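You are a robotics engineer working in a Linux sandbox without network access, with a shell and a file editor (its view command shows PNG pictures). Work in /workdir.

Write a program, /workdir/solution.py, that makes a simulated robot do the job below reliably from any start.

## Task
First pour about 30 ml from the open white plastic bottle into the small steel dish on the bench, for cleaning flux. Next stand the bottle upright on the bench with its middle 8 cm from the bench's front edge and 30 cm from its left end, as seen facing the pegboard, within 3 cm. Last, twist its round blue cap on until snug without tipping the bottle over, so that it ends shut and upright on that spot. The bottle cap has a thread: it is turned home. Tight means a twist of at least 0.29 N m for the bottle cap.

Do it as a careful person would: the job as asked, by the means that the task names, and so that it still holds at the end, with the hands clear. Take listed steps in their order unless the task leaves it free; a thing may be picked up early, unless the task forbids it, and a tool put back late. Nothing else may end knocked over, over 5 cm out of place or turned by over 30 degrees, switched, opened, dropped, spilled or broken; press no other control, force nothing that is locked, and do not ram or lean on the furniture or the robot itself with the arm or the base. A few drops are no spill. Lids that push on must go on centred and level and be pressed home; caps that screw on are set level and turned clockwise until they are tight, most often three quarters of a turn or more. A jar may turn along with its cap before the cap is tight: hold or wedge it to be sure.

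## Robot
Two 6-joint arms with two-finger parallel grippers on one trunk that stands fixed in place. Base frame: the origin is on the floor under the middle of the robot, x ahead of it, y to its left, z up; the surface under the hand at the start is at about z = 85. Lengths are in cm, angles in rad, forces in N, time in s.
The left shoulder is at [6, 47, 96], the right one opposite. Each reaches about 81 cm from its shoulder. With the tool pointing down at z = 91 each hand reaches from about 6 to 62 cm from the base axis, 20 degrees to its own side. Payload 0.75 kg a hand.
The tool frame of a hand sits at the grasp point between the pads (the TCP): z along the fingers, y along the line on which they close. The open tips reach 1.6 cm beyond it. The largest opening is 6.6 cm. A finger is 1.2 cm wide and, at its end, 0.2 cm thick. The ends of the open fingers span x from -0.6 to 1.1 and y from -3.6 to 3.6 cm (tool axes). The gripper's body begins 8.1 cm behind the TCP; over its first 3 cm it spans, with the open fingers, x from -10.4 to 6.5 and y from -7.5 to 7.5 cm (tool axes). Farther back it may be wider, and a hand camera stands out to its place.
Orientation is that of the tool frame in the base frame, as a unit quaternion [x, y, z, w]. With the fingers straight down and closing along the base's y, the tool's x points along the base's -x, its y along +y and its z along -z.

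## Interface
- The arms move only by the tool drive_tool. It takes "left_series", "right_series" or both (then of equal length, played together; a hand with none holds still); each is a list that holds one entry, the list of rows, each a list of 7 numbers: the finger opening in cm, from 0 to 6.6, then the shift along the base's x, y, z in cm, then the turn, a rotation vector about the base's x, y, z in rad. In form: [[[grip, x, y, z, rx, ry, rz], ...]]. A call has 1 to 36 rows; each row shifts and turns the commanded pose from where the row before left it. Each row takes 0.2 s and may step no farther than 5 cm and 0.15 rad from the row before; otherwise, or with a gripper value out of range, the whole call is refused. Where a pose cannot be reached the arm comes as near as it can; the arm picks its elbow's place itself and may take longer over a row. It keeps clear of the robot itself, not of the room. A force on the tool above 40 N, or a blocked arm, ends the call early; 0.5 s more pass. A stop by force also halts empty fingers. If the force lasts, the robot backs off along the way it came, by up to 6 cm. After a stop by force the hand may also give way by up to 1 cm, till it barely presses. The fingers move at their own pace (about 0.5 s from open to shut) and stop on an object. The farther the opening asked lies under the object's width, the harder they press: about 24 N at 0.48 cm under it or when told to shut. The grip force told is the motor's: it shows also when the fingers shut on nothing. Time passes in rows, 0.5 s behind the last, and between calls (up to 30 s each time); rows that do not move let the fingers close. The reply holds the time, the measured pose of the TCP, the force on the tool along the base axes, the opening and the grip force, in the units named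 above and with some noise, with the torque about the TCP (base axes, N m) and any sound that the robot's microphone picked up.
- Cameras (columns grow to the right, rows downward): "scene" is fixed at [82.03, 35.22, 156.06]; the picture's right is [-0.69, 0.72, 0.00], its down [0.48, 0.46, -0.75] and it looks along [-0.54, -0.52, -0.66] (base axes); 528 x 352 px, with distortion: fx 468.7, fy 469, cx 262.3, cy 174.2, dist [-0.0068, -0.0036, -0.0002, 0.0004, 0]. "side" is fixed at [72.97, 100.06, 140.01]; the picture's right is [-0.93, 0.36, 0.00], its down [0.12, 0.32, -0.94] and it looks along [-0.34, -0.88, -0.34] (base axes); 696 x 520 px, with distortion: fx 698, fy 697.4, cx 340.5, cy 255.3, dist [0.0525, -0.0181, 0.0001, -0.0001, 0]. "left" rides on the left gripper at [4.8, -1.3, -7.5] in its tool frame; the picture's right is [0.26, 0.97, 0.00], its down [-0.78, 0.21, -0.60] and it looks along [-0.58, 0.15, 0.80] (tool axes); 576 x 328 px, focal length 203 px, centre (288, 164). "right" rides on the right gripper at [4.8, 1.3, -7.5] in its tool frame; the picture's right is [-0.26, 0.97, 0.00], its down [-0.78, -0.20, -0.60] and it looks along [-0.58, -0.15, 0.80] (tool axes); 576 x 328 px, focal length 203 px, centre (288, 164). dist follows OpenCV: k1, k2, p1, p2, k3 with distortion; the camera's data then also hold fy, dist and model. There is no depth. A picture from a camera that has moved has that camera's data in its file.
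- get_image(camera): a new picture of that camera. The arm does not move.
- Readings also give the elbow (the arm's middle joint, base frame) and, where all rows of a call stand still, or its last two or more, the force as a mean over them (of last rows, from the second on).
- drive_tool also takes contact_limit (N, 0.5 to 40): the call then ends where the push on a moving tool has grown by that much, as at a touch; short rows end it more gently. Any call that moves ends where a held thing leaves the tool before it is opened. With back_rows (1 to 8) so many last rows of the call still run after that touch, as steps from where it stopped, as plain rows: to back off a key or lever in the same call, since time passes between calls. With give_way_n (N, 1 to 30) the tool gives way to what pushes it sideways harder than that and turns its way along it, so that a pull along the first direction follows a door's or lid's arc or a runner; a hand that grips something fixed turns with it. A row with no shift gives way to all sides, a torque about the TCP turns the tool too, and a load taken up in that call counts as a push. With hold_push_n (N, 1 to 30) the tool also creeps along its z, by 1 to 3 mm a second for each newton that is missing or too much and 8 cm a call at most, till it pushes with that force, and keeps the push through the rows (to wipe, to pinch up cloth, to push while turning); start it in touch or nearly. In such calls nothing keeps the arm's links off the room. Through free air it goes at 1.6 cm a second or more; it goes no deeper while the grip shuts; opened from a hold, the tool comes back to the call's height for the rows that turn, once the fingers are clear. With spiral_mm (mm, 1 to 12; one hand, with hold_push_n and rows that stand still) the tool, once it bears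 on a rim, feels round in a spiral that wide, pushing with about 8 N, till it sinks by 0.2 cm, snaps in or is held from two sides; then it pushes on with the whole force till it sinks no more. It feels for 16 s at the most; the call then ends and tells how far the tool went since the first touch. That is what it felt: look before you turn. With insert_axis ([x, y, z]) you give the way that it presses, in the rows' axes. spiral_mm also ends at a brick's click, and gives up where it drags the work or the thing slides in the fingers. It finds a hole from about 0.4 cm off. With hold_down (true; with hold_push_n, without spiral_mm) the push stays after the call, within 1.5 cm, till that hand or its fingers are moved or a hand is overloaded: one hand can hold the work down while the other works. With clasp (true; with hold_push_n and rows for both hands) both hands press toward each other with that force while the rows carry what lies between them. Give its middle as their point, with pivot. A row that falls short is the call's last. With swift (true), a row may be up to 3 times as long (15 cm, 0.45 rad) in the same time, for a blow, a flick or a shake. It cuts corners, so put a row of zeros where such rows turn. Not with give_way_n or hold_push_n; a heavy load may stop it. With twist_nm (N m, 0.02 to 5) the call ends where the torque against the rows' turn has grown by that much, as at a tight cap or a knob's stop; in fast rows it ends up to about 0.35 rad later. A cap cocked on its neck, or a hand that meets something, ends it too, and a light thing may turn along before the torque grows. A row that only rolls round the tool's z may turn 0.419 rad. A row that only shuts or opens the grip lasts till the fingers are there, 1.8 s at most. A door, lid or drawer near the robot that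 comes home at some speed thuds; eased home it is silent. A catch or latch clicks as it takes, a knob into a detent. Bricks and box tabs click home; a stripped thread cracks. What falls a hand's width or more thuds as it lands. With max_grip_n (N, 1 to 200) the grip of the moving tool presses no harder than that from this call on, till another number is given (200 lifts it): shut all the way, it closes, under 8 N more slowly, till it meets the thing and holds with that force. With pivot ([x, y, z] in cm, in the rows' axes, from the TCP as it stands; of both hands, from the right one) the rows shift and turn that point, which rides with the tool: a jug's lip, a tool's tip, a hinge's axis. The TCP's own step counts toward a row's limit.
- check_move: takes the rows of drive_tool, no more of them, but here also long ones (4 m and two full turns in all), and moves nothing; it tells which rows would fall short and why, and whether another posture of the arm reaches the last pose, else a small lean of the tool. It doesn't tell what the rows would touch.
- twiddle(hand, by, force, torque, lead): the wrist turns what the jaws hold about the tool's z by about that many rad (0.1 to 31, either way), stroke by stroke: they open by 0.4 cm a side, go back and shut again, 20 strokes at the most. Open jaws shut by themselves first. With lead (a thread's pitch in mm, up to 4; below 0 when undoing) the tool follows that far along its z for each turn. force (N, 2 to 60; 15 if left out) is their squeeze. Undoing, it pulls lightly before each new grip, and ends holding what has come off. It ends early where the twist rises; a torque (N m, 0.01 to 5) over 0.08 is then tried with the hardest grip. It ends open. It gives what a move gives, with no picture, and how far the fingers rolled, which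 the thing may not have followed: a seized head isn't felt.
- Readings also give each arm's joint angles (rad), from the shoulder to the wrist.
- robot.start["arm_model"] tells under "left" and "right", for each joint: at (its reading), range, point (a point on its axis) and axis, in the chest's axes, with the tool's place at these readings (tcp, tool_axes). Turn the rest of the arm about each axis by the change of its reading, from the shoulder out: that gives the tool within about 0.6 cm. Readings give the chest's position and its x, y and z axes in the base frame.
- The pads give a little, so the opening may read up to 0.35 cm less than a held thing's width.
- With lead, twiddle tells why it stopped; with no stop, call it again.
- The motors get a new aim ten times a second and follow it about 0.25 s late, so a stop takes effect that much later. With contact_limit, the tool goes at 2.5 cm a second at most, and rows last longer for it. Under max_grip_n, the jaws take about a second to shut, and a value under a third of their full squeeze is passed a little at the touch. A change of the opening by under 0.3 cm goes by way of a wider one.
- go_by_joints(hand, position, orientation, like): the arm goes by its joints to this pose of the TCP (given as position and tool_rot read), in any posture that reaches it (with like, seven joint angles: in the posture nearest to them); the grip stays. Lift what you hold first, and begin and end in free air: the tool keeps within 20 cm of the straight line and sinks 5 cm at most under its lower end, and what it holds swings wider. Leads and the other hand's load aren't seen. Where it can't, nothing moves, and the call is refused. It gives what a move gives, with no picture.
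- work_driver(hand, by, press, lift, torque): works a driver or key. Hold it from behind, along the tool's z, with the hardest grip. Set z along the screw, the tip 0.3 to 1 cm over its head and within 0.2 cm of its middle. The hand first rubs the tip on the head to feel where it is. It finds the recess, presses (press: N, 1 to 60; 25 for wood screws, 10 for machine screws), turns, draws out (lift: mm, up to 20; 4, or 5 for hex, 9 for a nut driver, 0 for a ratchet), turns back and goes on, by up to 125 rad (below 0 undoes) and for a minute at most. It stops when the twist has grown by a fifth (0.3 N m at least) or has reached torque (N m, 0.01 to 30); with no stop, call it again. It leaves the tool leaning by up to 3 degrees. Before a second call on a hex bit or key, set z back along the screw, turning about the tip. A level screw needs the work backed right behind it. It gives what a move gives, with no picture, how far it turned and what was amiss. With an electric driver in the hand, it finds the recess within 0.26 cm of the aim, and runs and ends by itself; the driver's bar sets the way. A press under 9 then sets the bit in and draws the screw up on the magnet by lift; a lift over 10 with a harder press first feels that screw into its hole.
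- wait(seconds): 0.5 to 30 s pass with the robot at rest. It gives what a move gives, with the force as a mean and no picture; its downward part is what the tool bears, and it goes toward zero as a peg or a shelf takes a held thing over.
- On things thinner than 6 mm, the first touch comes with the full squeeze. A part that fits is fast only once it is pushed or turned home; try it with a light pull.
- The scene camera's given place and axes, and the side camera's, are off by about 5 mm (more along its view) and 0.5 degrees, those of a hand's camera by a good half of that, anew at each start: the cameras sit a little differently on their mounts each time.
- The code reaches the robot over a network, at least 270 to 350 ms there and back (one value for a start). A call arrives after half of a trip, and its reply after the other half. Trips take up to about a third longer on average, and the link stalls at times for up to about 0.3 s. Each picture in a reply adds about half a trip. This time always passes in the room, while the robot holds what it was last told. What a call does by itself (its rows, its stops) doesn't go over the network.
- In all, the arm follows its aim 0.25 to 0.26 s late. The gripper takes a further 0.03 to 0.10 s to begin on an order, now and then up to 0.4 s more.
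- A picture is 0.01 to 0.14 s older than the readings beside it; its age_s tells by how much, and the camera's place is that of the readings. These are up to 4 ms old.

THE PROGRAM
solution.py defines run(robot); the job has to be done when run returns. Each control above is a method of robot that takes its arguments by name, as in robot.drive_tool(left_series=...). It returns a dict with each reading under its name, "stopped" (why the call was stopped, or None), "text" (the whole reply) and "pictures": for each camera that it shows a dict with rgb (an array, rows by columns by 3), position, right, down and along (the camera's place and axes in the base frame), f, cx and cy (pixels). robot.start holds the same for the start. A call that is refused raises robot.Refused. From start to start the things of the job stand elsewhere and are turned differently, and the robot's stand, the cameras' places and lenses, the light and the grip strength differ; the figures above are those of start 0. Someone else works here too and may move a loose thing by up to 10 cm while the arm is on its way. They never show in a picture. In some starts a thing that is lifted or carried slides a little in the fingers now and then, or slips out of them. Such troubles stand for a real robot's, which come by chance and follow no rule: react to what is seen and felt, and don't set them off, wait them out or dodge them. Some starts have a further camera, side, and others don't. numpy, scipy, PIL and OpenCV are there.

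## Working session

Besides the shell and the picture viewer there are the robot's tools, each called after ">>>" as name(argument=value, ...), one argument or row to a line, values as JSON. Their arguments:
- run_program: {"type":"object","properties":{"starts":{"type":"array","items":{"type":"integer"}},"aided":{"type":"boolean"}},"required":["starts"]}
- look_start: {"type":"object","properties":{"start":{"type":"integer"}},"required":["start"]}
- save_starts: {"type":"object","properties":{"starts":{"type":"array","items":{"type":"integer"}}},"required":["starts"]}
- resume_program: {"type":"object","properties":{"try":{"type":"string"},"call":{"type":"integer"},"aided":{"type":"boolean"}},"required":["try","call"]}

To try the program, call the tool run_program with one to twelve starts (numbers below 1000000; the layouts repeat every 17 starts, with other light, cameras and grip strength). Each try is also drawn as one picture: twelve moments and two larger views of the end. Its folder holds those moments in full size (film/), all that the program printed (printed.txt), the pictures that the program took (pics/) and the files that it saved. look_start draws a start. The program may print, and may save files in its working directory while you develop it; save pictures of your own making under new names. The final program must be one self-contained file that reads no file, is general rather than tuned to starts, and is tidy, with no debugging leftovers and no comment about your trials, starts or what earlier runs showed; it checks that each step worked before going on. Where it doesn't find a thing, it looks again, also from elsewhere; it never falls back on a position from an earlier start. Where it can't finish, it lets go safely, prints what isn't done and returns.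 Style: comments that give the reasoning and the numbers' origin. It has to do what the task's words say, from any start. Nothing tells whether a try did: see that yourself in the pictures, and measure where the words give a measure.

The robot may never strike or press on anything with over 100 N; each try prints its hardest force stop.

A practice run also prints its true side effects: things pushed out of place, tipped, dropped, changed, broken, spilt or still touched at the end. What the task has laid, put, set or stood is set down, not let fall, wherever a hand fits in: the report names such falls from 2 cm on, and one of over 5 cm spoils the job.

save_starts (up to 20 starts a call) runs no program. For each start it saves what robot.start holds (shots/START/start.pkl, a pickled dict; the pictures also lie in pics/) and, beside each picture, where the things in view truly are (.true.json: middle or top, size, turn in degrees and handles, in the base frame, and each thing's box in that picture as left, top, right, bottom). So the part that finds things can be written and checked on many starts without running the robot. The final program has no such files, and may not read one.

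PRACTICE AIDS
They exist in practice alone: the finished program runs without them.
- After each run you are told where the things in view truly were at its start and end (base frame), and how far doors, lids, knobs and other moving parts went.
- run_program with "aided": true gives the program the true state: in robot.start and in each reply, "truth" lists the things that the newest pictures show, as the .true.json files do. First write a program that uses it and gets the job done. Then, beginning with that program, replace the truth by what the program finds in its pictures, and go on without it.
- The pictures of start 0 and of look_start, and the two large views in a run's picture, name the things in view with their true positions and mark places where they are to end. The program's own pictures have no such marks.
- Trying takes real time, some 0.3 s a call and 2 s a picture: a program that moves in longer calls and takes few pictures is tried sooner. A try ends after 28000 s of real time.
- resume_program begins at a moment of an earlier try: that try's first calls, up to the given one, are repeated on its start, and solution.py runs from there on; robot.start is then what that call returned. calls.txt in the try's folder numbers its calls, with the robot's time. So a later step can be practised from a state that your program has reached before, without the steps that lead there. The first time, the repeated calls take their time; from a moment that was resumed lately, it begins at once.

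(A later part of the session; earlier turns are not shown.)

>>> run_program(
  starts=[0],
)

```text
start 0: the program ran to its end; ended at 51 s after 17 calls; force stops 0; side effects: none; picture: runs/012_start0/film.png
truly, at the start (base frame, cm): alcohol bottle middle [48.3, -4.0, 91.4], turned 78.0 degrees; steel dish middle [37.6, 10.8, 86.6], turned -155.0 degrees; bench left end top [46.0, 0.0, 85.0], turned -90.0 degrees; bottle cap middle [35.0, -20.0, 85.8], turned -90.0 degrees; spare memory chip middle [55.2, -16.5, 85.8], turned -95.0 degrees; windowed chip middle [55.3, -22.2, 85.9], turned -92.0 degrees; flux brush middle [54.2, -3.2, 86.0], turned -86.0 degrees; chip tray middle [57.2, -20.0, 85.4], turned -90.0 degrees; tester socket lever middle [58.5, -31.1, 90.1], turned to 0.0 degrees (shut 0.0, open 85.0); spare memory chip middle [59.2, -16.5, 85.8], turned -86.0 degrees; windowed chip middle [59.1, -22.2, 85.9], turned -87.0 degrees; test key middle [59.2, -37.0, 87.8], slid to -0.0 (shut 0.0, open 0.2); memory chip tester middle [61.7, -34.0, 87.2], turned -90.0 degrees; block battery middle [65.1, -26.4, 85.8], turned -6.0 degrees; cartridge middle [65.9, -7.7, 86.0], turned -85.0 degrees; cartridge middle [65.9, -0.2, 86.0], turned -93.0 degrees
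truly, at the end (base frame, cm): alcohol bottle middle [48.3, -4.0, 91.4], turned 78.0 degrees; steel dish middle [37.6, 10.8, 86.6], turned -155.0 degrees; bench left end top [46.0, 0.0, 85.0], turned -90.0 degrees; bottle cap middle [35.0, -20.0, 85.8], turned -90.0 degrees; spare memory chip middle [55.2, -16.5, 85.8], turned -95.0 degrees; flux brush middle [54.2, -3.2, 86.0], turned -86.0 degrees; windowed chip middle [55.3, -22.2, 85.9], turned -92.0 degrees; chip tray middle [57.2, -20.0, 85.4], turned -90.0 degrees; spare memory chip middle [59.2, -16.5, 85.8], turned -86.0 degrees; windowed chip middle [59.1, -22.2, 85.9], turned -87.0 degrees; tester socket lever middle [58.5, -31.1, 90.1], turned to 0.0 degrees (shut 0.0, open 85.0); cartridge middle [65.9, -7.7, 86.0], turned -85.0 degrees; test key middle [59.2, -37.0, 87.8], slid to -0.0 (shut 0.0, open 0.2); block battery middle [65.1, -26.4, 85.8], turned -6.0 degrees; memory chip tester middle [61.7, -34.0, 87.2], turned -90.0 degrees; cartridge middle [65.9, -0.2, 86.0], turned -93.0 degrees
truly, parts that move: tester socket lever turns from 0 (shut) to 85 (open) degrees: 0 at the start, 0 to 0 on the way, 0 at the end; test key slides from 0 (shut) to 2 (open) mm: -0 at the start, -0 to -0 on the way, -0 at the end
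```

```bash
cd /workdir && cat runs/012_start0/notes.txt | cut -c1-260
```

```text
11    settle right [-0.01, 0.01, 0.2] [0.25, -0.26, -0.03]
13    settle right [-0.04, 0.04, 0.02] [-0.05, 0.1, 0.02]
13 told [0.38, -0.32]
13 at [34.04, -14.04, 99.98] [0.1, 0.05] [0.0, 0.0, 0.0, 0.0, 0.0, 0.0] [1.6, 3.7, 7.5] [-0.2, 0.3, -0.07]
24 wait [34.05, -14.13, 99.71] [-0.11, -0.31] [0.0, 4.0, 5.0, -2.0, -2.0, -2.0] [-0.8, -1.7, 3.7] [-0.09, 0.14, -0.05]
26 roll [33.98, -14.25, 99.47] [-0.68, -0.95] [0.0, 11.0, 3.0, -3.0, 9.0, -1400.0] [-6.4, -7.2, -0.6] [-0.12, 0.14, -0.03]
28 roll [34.09, -14.28, 99.51] [-0.21, -1.37] [1.0, 12.0, -2.0, -14.0, 12.0, -2789.0] [-7.0, -8.3, -2.7] [0.22, -0.1, -0.01]
30 roll [34.03, -14.2, 99.5] [-0.61, -1.11] [0.0, 12.0, -2.0, -3.0, 14.0, -1416.0] [-3.2, -2.5, 1.6] [-0.2, 0.24, 0.02]
32 roll [34.14, -14.14, 99.48] [-0.31, -0.92] [0.0, 12.0, -2.0, -5.0, 7.0, -14.0] [5.8, 5.7, 4.8] [-0.18, 0.15, 0.03]
34 roll [34.14, -14.2, 99.19] [-0.06, -1.17] [1.0, 12.0, 8.0, -10.0, -3.0, 1391.0] [-3.6, -4.6, -3.6] [0.27, -0.18, 0.03]
36 roll [34.07, -14.33, 99.24] [-0.26, -1.6] [3.0, 12.0, 5.0, -16.0, 7.0, 2792.0] [-3.8, -4.4, -1.2] [-0.01, 0.01, 0.05]
39 roll [34.12, -14.09, 99.21] [-0.32, -0.66] [0.0, 12.0, 7.0, -5.0, -5.0, 5.0] [2.7, 3.7, 1.8] [0.09, 0.07, -0.05]
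41    settle right [0.07, -0.04, -0.73] [-0.76, 0.52, -0.41]
43    settle right [0.04, -0.04, 0.01] [-0.21, -0.1, 0.1]
43 settled [33.96, -13.96, 99.99] [-0.42, -0.45] [3.0, 9.0, -13.0, 0.0, 18.0, 9.0] [2.6, 3.7, 6.7] [-0.24, 0.25, -0.04]
47 roll [33.94, -14.25, 99.65] [-1.07, -1.53] [1.0, 18.0, -13.0, -5.0, 30.0, -1388.0] [-11.1, -13.3, -4.8] [0.29, -0.16, -0.05]
51 roll [34.1, -14.09, 99.55] [-0.53, -1.27] [1.0, 19.0, -13.0, -7.0, 19.0, -2.0] [5.8, 7.0, 6.1] [-0.23, 0.24, -0.01]
```

```bash
cd /workdir && ls && ls dev runs && cat mk.sh && cat dev/a_head.py dev/c_view.py
```

```text
__pycache__
dev
mk.sh
pics
pnp.py
runs
shots
solution.py
start0
tab.py
dev:
a_head.py
b_arm.py
c_view.py
d_shape.py
data.py
e1.py
e2.py
e3.py
e4.py
e5.py
e6.py
e7.py
fric.py
jl.py
lib0.py
mont.py
rect.py
rig_dev.py

runs:
003_start0
004_start0
005_start1
005_start10
005_start17
005_start5
006_start13
006_start14
007_start0
007_start12
007_start14
007_start16
007_start2
007_start6
007_start8
007_start9
008_start0
009_start0
010_start0
010_start3
010_start6
011_start0
012_start0
#!/bin/sh
# ./mk.sh part... -> solution.py
cd /workdir/dev; for p in "$@"; do cat $p.py; done > ../solution.py; python3 -m py_compile ../solution.py
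"""Pour 30 ml from the bottle into the dish, stand the bottle on its spot, and screw its cap on."""
from collections import namedtuple

import cv2
import numpy as np
from scipy.spatial.transform import Rotation

UP = np.array([0.0, 0.0, 1.0])
BENCH_Z = 85.0
DEG = np.pi / 180


class Trouble(Exception):
    """A step did not work, and trying again did not help."""


def unit(v):
    return np.asarray(v, float) / np.linalg.norm(v)


def turn(vector):
    return cv2.Rodrigues(np.asarray(vector, float))[0]


def turn_of(matrix):
    return Rotation.from_matrix(matrix).as_rotvec()


def turn_between(a, b):
    """The smallest turn that takes the direction a to b."""
    axis = np.cross(a, b)
    size = np.linalg.norm(axis)
    return turn(axis / size * np.arctan2(size, a @ b)) if size > 1e-9 else np.eye(3)


def angle_between(a, b):
    return np.arctan2(np.linalg.norm(np.cross(a, b)), a @ b)


def heading(azimuth):
    return np.array([np.cos(azimuth), np.sin(azimuth), 0.0])


def aim(azimuth, pitch):
    """Tool axes with the fingers towards `azimuth`, `pitch` below level, closing level."""
    ahead = heading(azimuth)
    z = ahead * np.cos(pitch) - UP * np.sin(pitch)
    x = -ahead * np.sin(pitch) - UP * np.cos(pitch)
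    return np.column_stack([x, np.cross(z, x), z])


def eased(steps):
    """Fractions from 0 to 1 that start and end gently; the longest step is 1.5 / steps."""
    t = np.linspace(0, 1, steps + 1)
    return t * t * (3 - 2 * t)


# ---------------------------------------------------------------- pictures

GREY, BLUE, LEVEL = range(3)       # a picture's planes: brightness, blueness, brightness round about


class View:
    """A picture, freed of distortion and colour cast, with the pose of its camera."""

    def __init__(self, picture, hand=None):
        self.focal = np.array([picture["f"], picture.get("fy", picture["f"])])
        self.centre = np.array([picture["cx"], picture["cy"]]) - 0.5
        self.eye = np.array(picture["position"], float)
        self.axes = Rotation.from_matrix([picture[name] for name in ("right", "down", "along")]).as_matrix()
        self.hand = hand           # for a hand's camera: TCP, tool axes and opening
        self.screen = None         # middle and radius of a held thing that hides what lies behind it
        rgb = np.asarray(picture["rgb"], np.float32)
        if "dist" in picture:
            lens = np.array([[self.focal[0], 0, self.centre[0]], [0, self.focal[1], self.centre[1]], [0, 0, 1]])
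            rgb = cv2.undistort(rgb, lens, np.array(picture["dist"], float))
        grey = rgb.mean(axis=2)
        lit = (grey > 25) & (grey < 230)
        if lit.any():              # most of the room is grey, so the median colour is the cast
            rgb = rgb / np.median(rgb[lit] / grey[lit, None], axis=0)
        # The 15 keeps the grain of dark places from counting as contrast.
        self.planes = np.dstack([grey, rgb[..., 2] - rgb[..., 0], cv2.GaussianBlur(grey, (0, 0), 3) + 15])

    def project(self, points):
        local = (points - self.eye) @ self.axes.T
        return local[..., :2] / np.maximum(local[..., 2:], 0.1) * self.focal + self.centre

    def rays(self, pixels):
        flat = (pixels - self.centre) / self.focal
        rays = np.concatenate([flat, np.ones_like(flat[..., :1])], axis=-1) @ self.axes
        return rays / np.linalg.norm(rays, axis=-1, keepdims=True)

    def sees(self, points):
        """Which points lie in the picture, and not behind one of this hand's fingers."""
        pixels = self.project(points)
        seen = np.all((pixels > 2) & (pixels < np.array(self.planes.shape[1::-1]) - 3), axis=-1)
        if self.screen:
            middle, radius = self.screen
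            sight = points - self.eye
            seen &= np.linalg.norm(np.cross(middle - self.eye, sight), axis=-1) > radius * np.linalg.norm(sight, axis=-1)
        if self.hand:
            place, rot, opening = self.hand
            eye, points = (self.eye - place) @ rot, (points - place) @ rot
            # Where the line of sight leaves the gap between the fingers, it may run into one.
            # The tips end at z = 1.6 and x = 1.1; behind them a finger widens by about 0.3 cm a cm.
            share = (np.sign(points[..., 1]) * (opening / 2 - 0.1) - eye[1]) / (points[..., 1] - eye[1] + 1e-9)
            x, z = (eye[k] + share * (points[..., k] - eye[k]) for k in (0, 2))
            seen &= ~((share > 0) & (share < 0.97) & (z < 1.9) & (x < 1.6 - 0.3 * z))
        return seen


def sample(image, pixels):
    """The image's values at these pixels (any shape, column and row last)."""
    flat = np.asarray(pixels, np.float32).reshape(-1, 2)
    padded = np.resize(flat, (len(flat) // 1024 + 1, 1024, 2))     # remap takes no long strips
    values = cv2.remap(image, padded, None, cv2.INTER_LINEAR, borderMode=cv2.BORDER_REPLICATE)
    return values.reshape(-1, *image.shape[2:])[:len(flat)].reshape(pixels.shape[:-1] + image.shape[2:])
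```

```bash
cd /workdir && cat dev/d_shape.py dev/b_arm.py
```

```text
# ---------------------------------------------------------------- round things

# How an edge shows: the plane, weights for three samples across it, whether its sign is free,
# and the contrast (as a share of the brightness round about) from which it counts in full.
CONTOUR = (GREY, (1, 0, -1), True, 0.2)
BLUE_ENDS = (BLUE, (1, 0, -1), False, 0.3)
BLUE_BEGINS = (BLUE, (-1, 0, 1), False, 0.3)
BRIGHT_ENDS = (GREY, (1, 0, -1), False, 0.2)
BRIGHT_BEGINS = (GREY, (-1, 0, 1), False, 0.2)
BLUE_LINE = (BLUE, (-0.5, 1, -0.5), False, 0.15)
BRIGHT_LINE = (GREY, (-0.5, 1, -0.5), False, 0.25)

# An edge point: its radius, height and angle from the side nearest to the camera; on a smooth
# contour, which of the two sides; the (radial, axial) normals of the faces that meet there and the
# way across it; whether it is a mark and no contour; and how it shows.
EDGE = np.dtype([("r", float), ("z", float), ("angle", float), ("side", int), ("face", float, 2),
                 ("other", float, 2), ("across", float, 2), ("mark", bool),
                 ("plane", int), ("taps", float, 3), ("free", bool), ("contrast", float)])

Seen = namedtuple("Seen", "foot axis match")    # a thing's pose, and the share of its edges that are there


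def dot(a, b):
    return np.einsum("...k,...k", a, b)


class Outline:
    """Where a round thing's edges fall in a view, for many places of its foot at once."""

    def __init__(self, edges, view, feet, axis):
        sight = view.eye - feet
        rise = (sight @ axis)[:, None]
        near = sight - rise * axis
        distance = np.linalg.norm(near, axis=1, keepdims=True) + 1e-9
        near = (near / distance)[:, None]
        beside = np.cross(axis, near)
        up, face, other = rise - edges["z"], edges["face"].T, edges["other"].T
        grazing = (edges["r"] - face[1] / (face[0] + 1e-9) * up) / distance
        angle = np.where(edges["side"], edges["side"] * np.arccos(np.clip(grazing, -1, 1)), edges["angle"])
        out = distance * np.cos(angle) - edges["r"]
        face, other = ((normal[0] * out + normal[1] * up) / np.hypot(out, up) for normal in (face, other))
        # A corner is on the contour where just one of its two faces is turned to the camera.
        due = np.where(edges["side"], abs(grazing) < 1, np.where(edges["mark"], abs(face - 1) < 0.75, face * other < 0))
        due |= ~edges["face"].any(axis=1)
        used = due.any(axis=0)
        self.edges = edges = edges[used]
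        cos, sin = np.cos(angle[:, used, None]), np.sin(angle[:, used, None])
        radial = cos * near + sin * beside
        self.points = feet[:, None] + edges["r"][:, None] * radial + edges["z"][:, None] * axis
        self.pixels = view.project(self.points)
        tangent = np.where(edges["side"][:, None], edges["face"][:, :1] * axis - edges["face"][:, 1:] * radial,
                           cos * beside - sin * near)
        sight = self.points - view.eye
        across = np.cross(sight, tangent)
        # An edge seen end-on crowds its points into a few pixels, so each of them counts for less.
        self.due = due[:, used] * np.linalg.norm(across, axis=-1) / np.linalg.norm(sight, axis=-1)
        self.seen = self.due * view.sees(self.points)
        across *= np.sign(dot(across, edges["across"][:, :1] * radial + edges["across"][:, 1:] * axis))[..., None]
        across /= np.linalg.norm(across @ view.axes[:2].T, axis=-1, keepdims=True) + 1e-9
        self.normals = across @ view.axes[:2].T
        # How many pixels a shift of 1 cm along each base axis moves an edge along its normal.
        self.gain = across * view.focal[0] / np.maximum(sight @ view.axes[2], 0.1)[..., None]

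    def strength(self, planes, width, offsets=0.0):
        """How clearly each edge shows `offsets` pixels along its normal, with taps `width` apart."""
        taps = offsets + np.array([[-width], [0], [width]])
        values = sample(planes, self.pixels[:, :, None] + taps * self.normals[:, :, None])
        values = np.where(self.edges["plane"][:, None] == BLUE, values[..., BLUE], values[..., GREY])
        response = dot(values, self.edges["taps"]) / (sample(planes, self.pixels)[..., LEVEL] * self.edges["contrast"])
        return np.where(self.edges["free"], abs(response), response)

    def match(self, found, kinds):
        """The share of the edges that were found. Contour and marks must both be there, a hidden
        edge counts a little against a guess, and very few edge points prove nothing."""
        shares = []
        for kind in kinds:
            seen, due = (np.where(self.edges["mark"] == kind, which, 0) for which in (self.seen, self.due))
            shares.append(np.sum(found * seen, axis=-1) / (np.sum(0.6 * seen + 0.4 * due, axis=-1) + 1))
        return np.prod(np.maximum(shares, 0), axis=0) ** (1 / len(shares))


class Shape:
    """A body of revolution, as the edges that it shows: its contour, and circles marked on it.

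    The profile lists (radius, height) from the foot up. A mark is (radius, height, look, facing);
    it shows where a surface with the normal `facing` would, or all round if that is None.
    """

    def __init__(self, name, profile, contour, marks, spacing):
        self.name = name
        corners = np.array([(0, 0), *profile, (0, profile[-1][1])], float)
        self.radius, self.height = corners.max(axis=0)
        normals = [unit((b[1] - a[1], a[0] - b[0])) for a, b in zip(corners, corners[1:])]
        edges = []

        def round_about(radius):
            count = max(12, int(2 * np.pi * radius / spacing))
            return (np.arange(count) + 0.5) * 2 * np.pi / count - np.pi

        if contour:
            for corner, below, above in zip(corners[1:], normals, normals[1:]):
                if below[0] * above[1] > below[1] * above[0]:
                    edges += [(*corner, angle, 0, below, above, below + above, False, *contour)
                              for angle in round_about(corner[0])]
            for a, b, normal in zip(corners[1:], corners[2:], normals[1:-1]):
                count = int(np.linalg.norm(b - a) / spacing) + 1
                edges += [(*(a + (b - a) * (k + 0.5) / count), 0, side, normal, normal, normal, False, *contour)
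                          for k in range(count) for side in (-1, 1)]
        for radius, height, look, facing, (first, last) in marks:
            normal, across = (unit(facing), (0, 1)) if facing else ((0, 0), (1, 0))
            edges += [(radius, height, angle, 0, normal, normal, across, True, *look)
                      for angle in round_about(radius) if first * DEG <= abs(angle) < last * DEG]
        self.edges = np.array(edges, EDGE)
        self.kinds = np.unique(self.edges["mark"])

    def fit(self, view, foot, axis, shift=1.0, lean=4 * DEG, reach=0.5):
        """Pull a guess onto the picture's edges, looking up to `reach` cm for them.

        `shift` (cm, or one value for each base axis) and `lean` tell how far the guess may be off.
        """
        middle = foot + axis * self.height / 2
        scale = view.focal[0] / max((middle - view.eye) @ view.axes[2], 2)
        trust = np.diag(np.r_[np.ones(3) / shift, np.ones(3) / lean] ** 2)
        moved = np.zeros(6)
        for window in [*np.geomspace(max(2.5, reach * scale), 1.5, 8), 1.5, 1.5]:
            outline = Outline(self.edges, view, foot[None], axis)
            if outline.seen.sum() < 4:
                return Seen(foot, axis, 0.0)
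            offsets = np.arange(-int(2 * window) - 1, int(2 * window) + 2) / 2
            strength = outline.strength(view.planes, 1.5, offsets[:, None, None, None])
            before, here, after, offsets = strength[:-2], strength[1:-1], strength[2:], offsets[1:-1]
            # Of the peaks along each normal, a clear one near the guess wins.
            merit = np.where((here >= before) & (here > after), np.tanh(here), 0)
            best = np.argmax(merit / (1 + (offsets[:, None] / window) ** 2), axis=0), np.arange(here.shape[1])
            bend = np.minimum(before + after - 2 * here, -1e-6)[best]
            gap = offsets[best[0]] + np.clip((before - after)[best] / (4 * bend), -0.25, 0.25)
            clear = np.maximum(merit[best], 0) * outline.seen[0]
            slopes = np.hstack([outline.gain[0], np.cross(outline.points[0] - middle, outline.gain[0])])
            step = np.zeros(6)
            for _ in range(4):     # edges that disagree with the rest lose their say
                weight = clear / (1 + ((gap - slopes @ step) / (0.6 * window)) ** 2) ** 2 / max(1, window / 3) ** 2
                step = np.linalg.solve(slopes.T * weight @ slopes + trust, slopes.T * weight @ gap - trust @ moved)
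            moved += step
            middle, axis = middle + step[:3], turn(step[3:]) @ axis
            foot = middle - axis * self.height / 2
        return Seen(foot, axis, float(outline.match(clear / (1 + (gap - slopes @ step) ** 4), self.kinds)[0]))

    def scores(self, view, planes, width, feet, every):
        """A rough match for each of many upright guesses, from every so-manieth edge point."""
        outlines = (Outline(self.edges[::every], view, some, UP) for some in np.array_split(feet, len(feet) // 2000 + 1))
        return np.concatenate([o.match(np.tanh(o.strength(planes, width)), self.kinds) for o in outlines])

    def search(self, view, around, within):
        """The likeliest places, best first, where this thing stands on the bench near `around`."""
        middle = np.array([around[0], around[1], BENCH_Z + self.height / 2])
        # Guesses lie a third of a cm apart across the view, and 7 % apart along it.
        pixel = max(0.8, 0.17 * view.focal[0] / np.linalg.norm(middle - view.eye))
        height, width = view.planes.shape[:2]
        rays = view.rays(np.mgrid[0:width:2 * pixel, 0:height:2 * pixel].reshape(2, -1).T)
        # A hand's camera truly sits up to 1.5 cm and 0.1 rad from its reading.
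        shift, lean = (1.5, 0.1) if view.hand else (0.3, 0.003)
        feet = []
        for distance in 6 * 1.07 ** np.arange(56):
            off = view.eye + rays * distance - middle
            slack = shift + distance * (0.035 * abs(rays[:, 2]) + lean * np.hypot(rays[:, 0], rays[:, 1]))
            feet.append(off[(abs(off[:, 2]) < slack) & (np.hypot(off[:, 0], off[:, 1]) < within)])
        feet = np.concatenate(feet) + middle - UP * self.height / 2
        if not len(feet):
            return []
        soft = cv2.GaussianBlur(view.planes, (0, 0), 0.7 * pixel)
        feet = feet[np.argsort(-self.scores(view, soft, 2 * pixel, feet, 5))[:2000]]
        scores, finds = self.scores(view, soft, 2 * pixel, feet, 1), []
        rays = (feet - view.eye) / np.linalg.norm(feet - view.eye, axis=1, keepdims=True)
        while len(finds) < 6 and scores.max() > 0.5 * max([0.2] + [find.match for find in finds]):
            best = np.argmax(scores)
            foot = feet[best]
            if not view.hand:      # a fixed camera is good enough to put the guess on the bench
                foot = foot + (foot - view.eye) * (BENCH_Z - foot[2]) / (foot[2] - view.eye[2])
            finds.append(self.fit(view, foot, UP, np.array([3, 3, shift]), lean))
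            scores[np.linalg.norm(rays - rays[best], axis=1) < 4 * pixel / view.focal[0]] = 0
        return sorted(finds, key=lambda find: -find.match)


# The things' sizes (cm), measured in close pictures.
ROUND = (0, 180)
BOTTLE = Shape("bottle", [(2.45, 0), (2.6, 0.3), (2.6, 8.7), (2.35, 9.3), (1.35, 10.8), (1.13, 11.1), (1.13, 12.8)],
               CONTOUR, [(2.6, 6.75, BLUE_BEGINS, (1, 0), ROUND), (2.6, 7.7, BLUE_ENDS, (1, 0), ROUND),
                         (1.37, 11.0, BLUE_LINE, (1, 0.3), ROUND)], 0.4)
NECK = Shape("bottle", [(2.45, 0), (2.6, 0.3), (2.6, 8.7), (2.35, 9.3), (1.35, 10.8)], CONTOUR,
             [(1.4, 10.9, BLUE_ENDS, None, (0, 90)), (1.0, 12.8, BRIGHT_BEGINS, None, (0, 120))], 0.2)
CAP = Shape("cap", [(1.4, 0), (1.4, 1.6)], BLUE_ENDS, [], 0.18)
CAP_TOP = Shape("cap", [(1.4, 0), (1.4, 1.6)], None,
                [(1.38, 1.57, BRIGHT_ENDS, None, (0, 70)), (1.38, 1.57, BLUE_ENDS, None, (70, 180))], 0.12)
DISH = Shape("dish", [(3.35, 0), (4.0, 3.3)], None, [(3.85, 3.27, BRIGHT_LINE, None, ROUND)], 0.35)


# ---------------------------------------------------------------- arms

JOINTS = [0, 1, 3, 4, 5, 6]        # the readings list a seventh joint that never moves
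# Dry friction leaves each joint a dead band (rad, full width; measured by slow sweeps to and fro).
DEAD_BAND = np.array([0.006, 0.042, 0.013, 0.006, 0.012, 0.006])
# A step back by this much more frees each joint for sure, though its dead band varies.
BACK_OFF = np.array([0.006, 0.015, 0.014, 0.008, 0.010, 0.008])
# Joint ranges, less a margin. The wrist's bend stays above 0.25 rad: a straight wrist is
# singular, and the arm stalls there.
JOINT_LOW = np.array([-2.9, -1.7, 0.32, -2.85, 0.25, -2.9])
JOINT_HIGH = np.array([2.9, 1.15, 2.9, 2.85, 2.12, 2.9])
BENT = np.array([0, 0.4, 1.4, 0, 0, 0])    # a posture with both links pointing forward, to solve from
OPEN = 6.6


class Arm:
    """One arm: its kinematics, and moves that make up for the joints' dead bands."""

    def __init__(self, rig, side):
        self.rig, self.side = rig, side
        start = rig.robot.start
        model = start["arm_model"][side]
        chest = np.array(start["chest position"])
        self.at = np.array(model["at"])[JOINTS]
        self.points = np.array(model["point"])[JOINTS] + chest
        self.axes = np.array([unit(a) for a in np.array(model["axis"])[JOINTS]])
        self.tcp = np.array(model["tcp"]) + chest
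        self.tool = Rotation.from_matrix(np.array(model["tool_axes"]).T).as_matrix()
        self.shoulder = self.points[1]
        self.bent = self.chain(BENT)
        self.lead = np.zeros(6)    # how far each joint's aim lies ahead of it, within its dead band
        self.grip = OPEN
        self.lean = np.eye(3)      # how the tool truly leans against its reading
        # The tool's axes as commanded. Only a turn about this very z leaves the other joints still.
        # The arms start aimed straight down, and sag a little from that.
        self.told = aim(0, np.pi / 2)
        if np.linalg.norm(turn_of(self.pose[1] @ self.told.T)) > 0.06:
            self.told = self.pose[1]
        self.mount = np.zeros(3)   # how far the camera truly sits from its given place (tool axes)

    def reading(self, name):
        return np.array(self.rig.last[f"{self.side}_{name}"])

    @property
    def joints(self):
        return self.reading("joint angles")[JOINTS]

    @property
    def pose(self):
        return self.reading("position"), self.lean @ Rotation.from_quat(self.reading("tool_rot")).as_matrix()

    def level(self, up):
        """Take a direction that this hand's camera has seen to be truly upright for the vertical."""
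        self.lean = turn_between(up, UP) @ self.lean

    def azimuth_to(self, point):
        return np.arctan2(point[1] - self.shoulder[1], point[0] - self.shoulder[0])

    def chain(self, q):
        """TCP, tool axes, and each joint's point and axis at the joint angles q."""
        rot, shift, points, axes = np.eye(3), np.zeros(3), [], []
        for point, axis, angle in zip(self.points, self.axes, q - self.at):
            points.append(rot @ point + shift)
            axes.append(rot @ axis)
            step = turn(axis * angle)
            shift = shift + rot @ (point - step @ point)
            rot = rot @ step
        return rot @ self.tcp + shift, rot @ self.tool, points, axes

    def solve(self, place, rot):
        """Joint angles for a tool pose (elbow up, wrist bent forward), or None if out of reach."""
        tcp0, rot0, points, axes = self.bent
        rot = self.lean.T @ rot
        upper, fore = points[2] - points[1], points[4] - points[2]
        a, b = np.linalg.norm(upper), np.linalg.norm(fore)
        wrist = place - rot @ rot0.T @ (tcp0 - points[4]) - self.shoulder
        reach = np.linalg.norm(wrist)
        if not 10 < reach < a + b:
            return None

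        def rise(v):
            return np.arctan2(v[2], np.hypot(v[0], v[1]))

        q = np.zeros(6)
        q[0] = axes[0][2] * (np.arctan2(wrist[1], wrist[0]) - np.arctan2(fore[1], fore[0]))
        q[1] = rise(upper) - rise(wrist) - np.arccos((a * a + reach ** 2 - b * b) / (2 * a * reach))
        q[2] = rise(fore) - rise(wrist) + np.arccos((b * b + reach ** 2 - a * a) / (2 * b * reach)) - q[1]
        q += BENT
        rest = rot0 @ self.chain(q)[1].T @ rot @ rot0.T
        basis = np.column_stack([axes[3], axes[4], np.cross(axes[3], axes[4])])
        q[3:] = Rotation.from_matrix(basis.T @ rest @ basis).as_euler("XYX")
        return q if np.all((q > JOINT_LOW) & (q < JOINT_HIGH)) else None

    def drive(self, rows, **options):
        """Play rows of [x, y, z, rx, ry, rz]; tells why the arm stopped early, or None."""
        rows = [[float(self.grip)] + [float(v) for v in row] for row in rows]
        for first in range(0, len(rows), 36):
            some = rows[first:first + 36]
            reply = self.rig.call("drive_tool", **{self.side + "_series": [some]}, **options)
            if reply["stopped"]:   # after a stop the robot aims at where the tool is
                self.told, self.lead = self.lean.T @ self.pose[1], np.zeros(6)
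                return reply["stopped"]
            for row in some:
                self.told = turn(row[4:]) @ self.told
        return None

    def follow(self, path, **options):
        """Follow joint angles, one set a row. A joint that turns back is first led across its dead band."""
        half = DEAD_BAND / 2
        lead = self.lead
        poses = [self.chain(path[0] + lead)[:2]]
        for before, after in zip(path, path[1:]):
            # Tenfold, so that a move of 4 mrad, a little over the joints' scatter, crosses the widest band.
            lead = np.clip(lead + 10 * (after - before), -half, half)
            poses.append(self.chain(after + lead)[:2])
        rows = []
        for (p0, r0), (p1, r1) in zip(poses, poses[1:]):
            row = np.r_[p1 - p0, turn_of(r1 @ r0.T)]
            parts = int(max(np.linalg.norm(row[:3]) / 4.8, np.linalg.norm(row[3:]) / 0.145)) + 1
            rows += [row / parts] * parts
        self.lead = lead
        return self.drive(rows, **options)

    def reach(self, place, rot):
        joints = self.solve(place, rot)
        if joints is None:
            raise Trouble(f"the {self.side} arm cannot reach {np.round(place, 1)}")
        return joints

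    @property
    def here(self):
        """The present joint angles; solved from the pose where that works, as it is read more finely."""
        joints = self.solve(*self.pose)
        return self.joints if joints is None or abs(joints - self.joints).max() > 0.1 else joints

    def line(self, place, rot, step=2.5, step_turn=0.08, **options):
        """Move straight, by at most `step` cm and `step_turn` rad a row."""
        p0, r0 = self.pose
        spin = turn_of(rot @ r0.T)
        rows = 1.5 * max(np.linalg.norm(place - p0) / step, np.linalg.norm(spin) / step_turn)
        path = [self.reach(p0 + (place - p0) * t, turn(spin * t) @ r0) for t in eased(int(rows) + 1)[1:]]
        return self.follow([self.here] + path, **options)

    def swing(self, place, rot, step=3.5, step_turn=0.12):
        """Move through free air by the joints, which keeps the wrist from its straight posture."""
        q0, q1 = self.here, self.reach(place, rot)
        poses = [self.chain(q0 + (q1 - q0) * t) for t in np.linspace(0, 1, 11)]
        rows = 15 * max(max(np.linalg.norm(b[0] - a[0]) / step, np.linalg.norm(turn_of(b[1] @ a[1].T)) / step_turn)
                        for a, b in zip(poses, poses[1:]))
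        return self.follow([q0 + (q1 - q0) * t for t in eased(int(rows) + 1)])

    def settle(self, place, rot, within=0.1):
        """Come to a pose exactly. Each joint backs off and comes again from the same side, that of a
        descent: then friction leaves the same rest each time, and the next try takes it up."""
        goal = self.reach(place, rot)
        away = np.where(self.reach(place + UP, rot) - goal > -0.002, BACK_OFF, -BACK_OFF)
        if np.linalg.norm(place - self.pose[0]) > 1:
            self.line(place + 0.5 * UP, rot, step=1.5)
        for _ in range(5):
            self.follow([self.here] + [goal + away * share for share in (1, 1, 1, 0.5, 0.2, 0)])
            off = (place - self.pose[0]) * [1, 1, 0.5]      # height matters least
            self.rig.note('   settle', self.side, place - self.pose[0], turn_of(rot @ self.pose[1].T) / DEG)  # DEV
            if np.linalg.norm(off) < within and np.linalg.norm(turn_of(rot @ self.pose[1].T)) < DEG:
                break

    def roll(self, angle, step=0.25, **options):
        """Turn the tool about its z: clockwise from above when it points down."""
        rows = int(abs(angle) / step) + 1
        self.lead[5] = np.sign(angle) * DEAD_BAND[5] / 2
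        return self.drive([np.r_[0, 0, 0, self.told[:, 2] * angle / rows]] * rows, **options)

    def jaws(self, opening, **options):
        self.grip = opening
        self.drive([np.zeros(6)] * 2, **options)
        return float(self.reading("opening"))

    def view(self):
        place, rot = self.pose
        view = View(self.rig.picture(self.side), (place, rot, float(self.reading("opening"))))
        view.eye = place + self.lean @ (view.eye - place) + rot @ self.mount
        view.axes = view.axes @ self.lean.T
        return view
```

```bash
cd /workdir && cat dev/rig_dev.py dev/e5.py dev/e6.py dev/data.py
```

```text
import pickle
class Rig:
    def __init__(s,robot,start=None):
        s.out=open('notes.txt','w'); s.robot=robot; s.last=robot.start; s.n=0; s.log=[]; s.tag=''; s.truth=robot.start.get('truth')
        s.left,s.right=Arm(s,'left'),Arm(s,'right')
    def call(s,name,**kw):
        s.last=getattr(s.robot,name)(**kw)
        r={k:v for k,v in s.last.items() if k!='pictures'}; s.log.append((name,kw,r))
        x={k:v for k,v in r.items() if k not in s.robot.start and 'allow' not in k and 'mean force' not in k and 'so far' not in k and 'stopped in' not in k}
        if r['stopped'] or x: s.note('  !',name,r['stopped'],x)
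        return s.last
    def picture(s,cam):
        r=s.robot.get_image(camera=cam); p=r['pictures'][cam]; s.truth=r.get('truth')
        pickle.dump(dict(pic=p,cam=cam,truth=r.get('truth'),lean={A.side:A.lean for A in(s.left,s.right)},mount={A.side:A.mount for A in(s.left,s.right)},r={k:v for k,v in s.last.items() if k not in('pictures','truth','text')}),open(f'p{s.n:03d}_{cam}_{s.tag}.pkl','wb')); s.n+=1
        return p
    def thing(s,name):
        for t in s.truth or []:
            if t['name']==name: return t
    def tell(s,*names):
        return ' '.join('%s %s t%s y%s'%(n[-3:],t.get('centre'),t.get('tilt'),t.get('yaw')) for n in names for t in [s.thing(n)] if t)
    def note(s,*x): print('%.0f'%s.last['time_s'],*[np.round(v,2).tolist() if isinstance(v,(np.ndarray,float,np.floating)) else v for v in x],file=s.out,flush=True)
    def dump(s): pickle.dump(({k:v for k,v in s.robot.start.items() if k!='pictures'},s.log),open('log.pkl','wb'))
B,C='alcohol bottle','bottle cap'
class Job:
    def __init__(s,robot):
        s.g=g=Rig(robot); s.L,s.R=g.left,g.right
        s.b=np.array(g.thing(B)['centre']); s.d=np.array(g.thing('steel dish')['centre']); s.c=np.array(g.thing(C)['centre'])
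        s.goal=np.array([s.c[0],s.c[1]+10,85.])
    def say(s,tag,A,*x): s.g.note(tag,A.pose[0],*x)
    def hold_pose(s,foot,az,pitch,h,back=0,up=0):
        return foot+UP*(h+up)-back*heading(az),aim(az,pitch)
    def choose(s,foot,pitch,h,clear):
        best=None; L=s.L
        for az in np.arange(-120,41,5)*DEG:
            Q=[L.solve(*s.hold_pose(foot,az,pitch,h,*o)) for o in((0,0),(8,3.5),(4,1),(0,8))]+[L.solve(foot+UP*18-heading(az)*9,aim(az,50*DEG))]
            if any(q is None for q in Q): continue
            gap=min(np.linalg.norm((foot-heading(az)*k-s.d)[:2]) for k in(8,11,14,17))
            cost=-min(min(q[4] for q in Q),.6)*3+abs(az+20*DEG)*.5+(max(0,10-gap) if clear else 0)
            if best is None or cost<best[0]: best=cost,az,gap
        print('az',best[1]/DEG,'gap',best[2]); return best[1]
    def grasp(s,foot,pitch,h,clear):
        L,g=s.L,s.g; az=s.choose(foot,pitch,h,clear); g.tag='grasp'
        L.swing(foot+UP*18-heading(az)*9,aim(az,50*DEG))
        seen=BOTTLE.search(L.view(),foot,14)[0]; s.say('hi',L,seen.foot,seen.axis[:2]/DEG,seen.match)
        for back,up in((8,3.5),(4.5,.7),(0,0)):
            pose=s.hold_pose(seen.foot,az,pitch,h,back,up)
            if back==8: L.swing(*pose)
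            elif back: L.settle(*pose,within=.15)
            else: L.line(*pose,step=1)
            seen=BOTTLE.search(L.view(),seen.foot,3)[0]; s.say('near',L,seen.foot,seen.axis[:2]/DEG,seen.match,g.tell(B))
            if back:
                p=L.pose[0]; L.level(seen.axis); seen=Seen(p+turn_between(seen.axis,UP)@(seen.foot-p),UP,1)
        s.floor,s.pitch=seen.foot[2],pitch
        L.jaws(0); seen=BOTTLE.fit(L.view(),seen.foot,seen.axis); p,R=L.pose
        s.held=Seen((seen.foot-p)@R,seen.axis@R,seen.match); s.say('shut',L,s.held.foot,s.held.axis,seen.match,g.tell(B)); s.az=az
    def holding(s,foot,axis,az,tilt=0):
        R=aim(az,s.pitch+tilt); R=turn_between(R@s.held.axis,axis)@R
        return foot-R@s.held.foot,R
    def place(s):
        L,g=s.L,s.g; g.tag='place'; p,R=L.pose; L.line(p+UP*7,R)
        az=s.choose(s.goal,s.pitch,6.5,False); foot=np.r_[s.goal[:2],s.floor]
        L.swing(*s.holding(foot+UP*7,UP,az),step=2,step_turn=.06)
        p,R=L.pose; seen=BOTTLE.fit(L.view(),p+R@s.held.foot,R@s.held.axis); s.held=Seen((seen.foot-p)@R,seen.axis@R,seen.match); s.say('over',L,s.held.foot,s.held.axis,seen.match,g.tell(B))
        L.settle(*s.holding(foot+UP*1.5,UP,az),within=.3)
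        for i in range(10):
            z=L.pose[0][2]; p,R=L.pose; L.line(p-UP*.35,R)
            if z-L.pose[0][2]<.12 and i>0: break
        t=[t for t in g.last.get('truth',[]) if t['name']==B][0]; s.say('down',L,i,t['centre'],t['tilt'])
        L.jaws(OPEN); p,R=L.pose; seen=BOTTLE.fit(L.view(),p+R@s.held.foot,R@s.held.axis); s.say('open',L,seen.foot,g.tell(B))
        L.line(p-heading(az)*8+UP*3.5,R); return seen.foot
    def sight(s):
        R,g=s.R,s.g; g.tag='sight'; s.raz=az=R.azimuth_to(s.goal); Rm=aim(az,90*DEG)
        R.swing(s.b2+UP*23,Rm); x=NECK.search(R.view(),s.b2,5)[0]; mouth=x.foot+x.axis*12.8; s.say('hi',R,mouth,x.axis[:2]/DEG,x.match)
        R.settle(mouth+UP*4.5,Rm,within=.3); A=[];T=[];U=[]
        for roll in(-1.6,3.2,-1.6):
            R.roll(roll); x=NECK.search(R.view(),mouth,2)[0]; A.append(np.c_[np.eye(3),-R.pose[1][:,:2]]); T.append(x.foot+x.axis*12.8); U.append(x.axis)
            s.say('roll',R,T[-1],x.axis[:2]/DEG,x.match,R.joints)
        sol=np.linalg.lstsq(np.vstack(A),np.concatenate(T),rcond=None)[0]; R.mount=np.r_[sol[3:],0]; up=unit(U[0]+U[1])
        p=R.pose[0]; s.mouth=p+turn_between(up,UP)@(sol[:3]-p); R.level(up)
        g.note('mount',R.mount,'res',abs(np.vstack(A)@sol-np.concatenate(T)).reshape(3,3).max(0),'mouth',s.mouth,'up',up[:2]/DEG,g.tell(B))
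    def pick_cap(s):
        R,g=s.R,s.g; g.tag='cap'; az=s.raz-.15; c=np.r_[s.c[:2],85]; Rm=aim(az,90*DEG)
        R.grip=4.8; R.swing(c+UP*18-heading(az)*2,Rm); x=CAP_TOP.search(R.view(),c,14)[0]; top=x.foot+x.axis*1.6; s.say('hi',R,top)
        for h in(3,.5):
            R.settle(top-UP*.5+UP*(h+.5),Rm,within=.3 if h>1 else .1)
            v=R.view(); x=CAP_TOP.search(v,top,3)[0]; y=CAP_TOP.fit(v,x.foot,UP,lean=.5*DEG); top=y.foot+y.axis*1.6; s.say('low',R,top,x.axis[:2]/DEG,y.match,g.tell(C))
        R.jaws(0); s.check_cap(top-UP*1.6,UP,'shut'); p,Rm=R.pose
        R.line(p+UP*16,Rm); p,Rm=R.pose; s.check_cap(p+Rm@s.cap.foot,Rm@s.cap.axis,'lifted')
    def check_cap(s,foot,axis,tag):
        R=s.R; p,Rm=R.pose; v=R.view(); x=CAP_TOP.fit(v,foot,axis); y=CAP_TOP.fit(v,x.foot,axis,lean=.5*DEG); s.cap=Seen((y.foot-p)@Rm,y.axis@Rm,y.match)
        s.say(tag,R,s.cap.foot,'free',(x.foot-p)@Rm,(x.axis@Rm)[:2]/DEG,y.match,s.g.tell(C)); return v
    def over(s):
        R,g=s.R,s.g; g.tag='over'; Rm=aim(s.raz,90*DEG); mouth=s.mouth
        for h in(2.4,1,1):
            R.settle(mouth+UP*h-Rm@s.cap.foot,Rm,within=.07); v=R.view(); s.L.view(); p,r=R.pose; v.screen=(p+r@(s.cap.foot+s.cap.axis*.8),1.75)
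            x=NECK.fit(v,mouth-UP*12.8,UP); mouth=x.foot+x.axis*12.8; g.note('over',p+r@s.cap.foot-mouth,mouth,x.axis[:2]/DEG,x.match,g.tell(C,B))
def run(robot):
    s=Job(robot); g=s.g
    s.R.swing(np.array([25,-25,112.]),aim(.5,90*DEG))
    s.grasp(np.r_[s.b[:2],85],28*DEG,6.5,False); s.b2=s.place(); s.grasp(s.b2,14*DEG,5.8,True)
    s.sight(); s.pick_cap(); s.over(); g.dump()
    pickle.dump(dict(lean=s.R.lean,mount=s.R.mount,lead=s.R.lead,cap=tuple(s.cap),mouth=s.mouth),open('state.pkl','wb'))
B,C='alcohol bottle','bottle cap'
def run(robot):
    g=Rig(robot); R=g.right; R.grip=g.left.grip=0
    def show(tag):
        g.truth=g.last['truth']; g.note(tag,R.pose[0],R.joints[5],'F',R.reading('wrist_force'),'Tz',R.reading('wrist_torque')[2],g.tell(C,B))
    R.roll(-2.7); show('back')
    R.drive([np.zeros(6)]*10,hold_push_n=3); show('push'); R.view(); g.left.view()
    R.drive([np.zeros(6)]*5,hold_push_n=3); show('push')
    for i in range(8):
        st=R.roll(.68,hold_push_n=3,twist_nm=.45); show('roll')
        if st: break
    R.view(); g.left.view(); g.dump()
import pickle,glob,json,numpy as np
def start(s):
    d=pickle.load(open(f'/workdir/shots/{s}/start.pkl','rb')); T={}
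    for f in glob.glob(f'/workdir/shots/{s}/pics/*.true.json'):
        for t in json.load(open(f))['things']: T.setdefault(t['name'],t)
    return d,T
G={}
def load(*parts):
    g=G
    exec('\n'.join(open(f'/workdir/dev/{p}.py').read() for p in parts),g); return g
import cv2
from scipy.spatial.transform import Rotation
def hand_of(r,side):
    return (np.array(r[side+'_position']),Rotation.from_quat(r[side+'_tool_rot']).as_matrix(),r[side+'_opening']) if side in('left','right') else None
def overlay(pic,v,items,box=None,scale=3,pad=14):
    rgb=np.asarray(pic['rgb'])
    if 'dist' in pic: rgb=cv2.undistort(rgb,np.array([[v.focal[0],0,v.centre[0]],[0,v.focal[1],v.centre[1]],[0,0,1]]),np.array(pic['dist'],float))
    P=[]
    for sh,s in items:
        o=G['Outline'](sh.edges,v,s.foot[None],s.axis); P.append(o.pixels[0][o.seen[0]>0])
    P=np.concatenate(P) if P else np.zeros((0,2))
    if box is None:
        box=(0,0,rgb.shape[1],rgb.shape[0]) if not len(P) else (max(0,int(P[:,0].min())-pad),max(0,int(P[:,1].min())-pad),int(P[:,0].max())+pad,int(P[:,1].max())+pad)
    im=rgb[box[1]:box[3],box[0]:box[2],::-1]
    if scale>20: scale=scale/max(im.shape[:2])
    im=cv2.resize(im,None,fx=scale,fy=scale,interpolation=cv2.INTER_CUBIC)
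    for p in P:
        q=((p-box[:2]+.5)*scale-.5)*16; cv2.circle(im,(int(q[0]),int(q[1])),14,(0,0,255),-1,cv2.LINE_AA,4)
    return im
def view_of(f,mount=True):
    d=pickle.load(open(f,'rb')); cam=d['cam']; h=hand_of(d['r'],cam); v=G['View'](d['pic'],h)
    if h and 'lean' in d:
        L=d['lean'][cam]; v.hand=(h[0],L@h[1],h[2]); v.eye=h[0]+L@(v.eye-h[0])+mount*(L@h[1]@d['mount'][cam]); v.axes=v.axes@L.T
    return v,d,{t['name']:t for t in d['truth'] or []}
```

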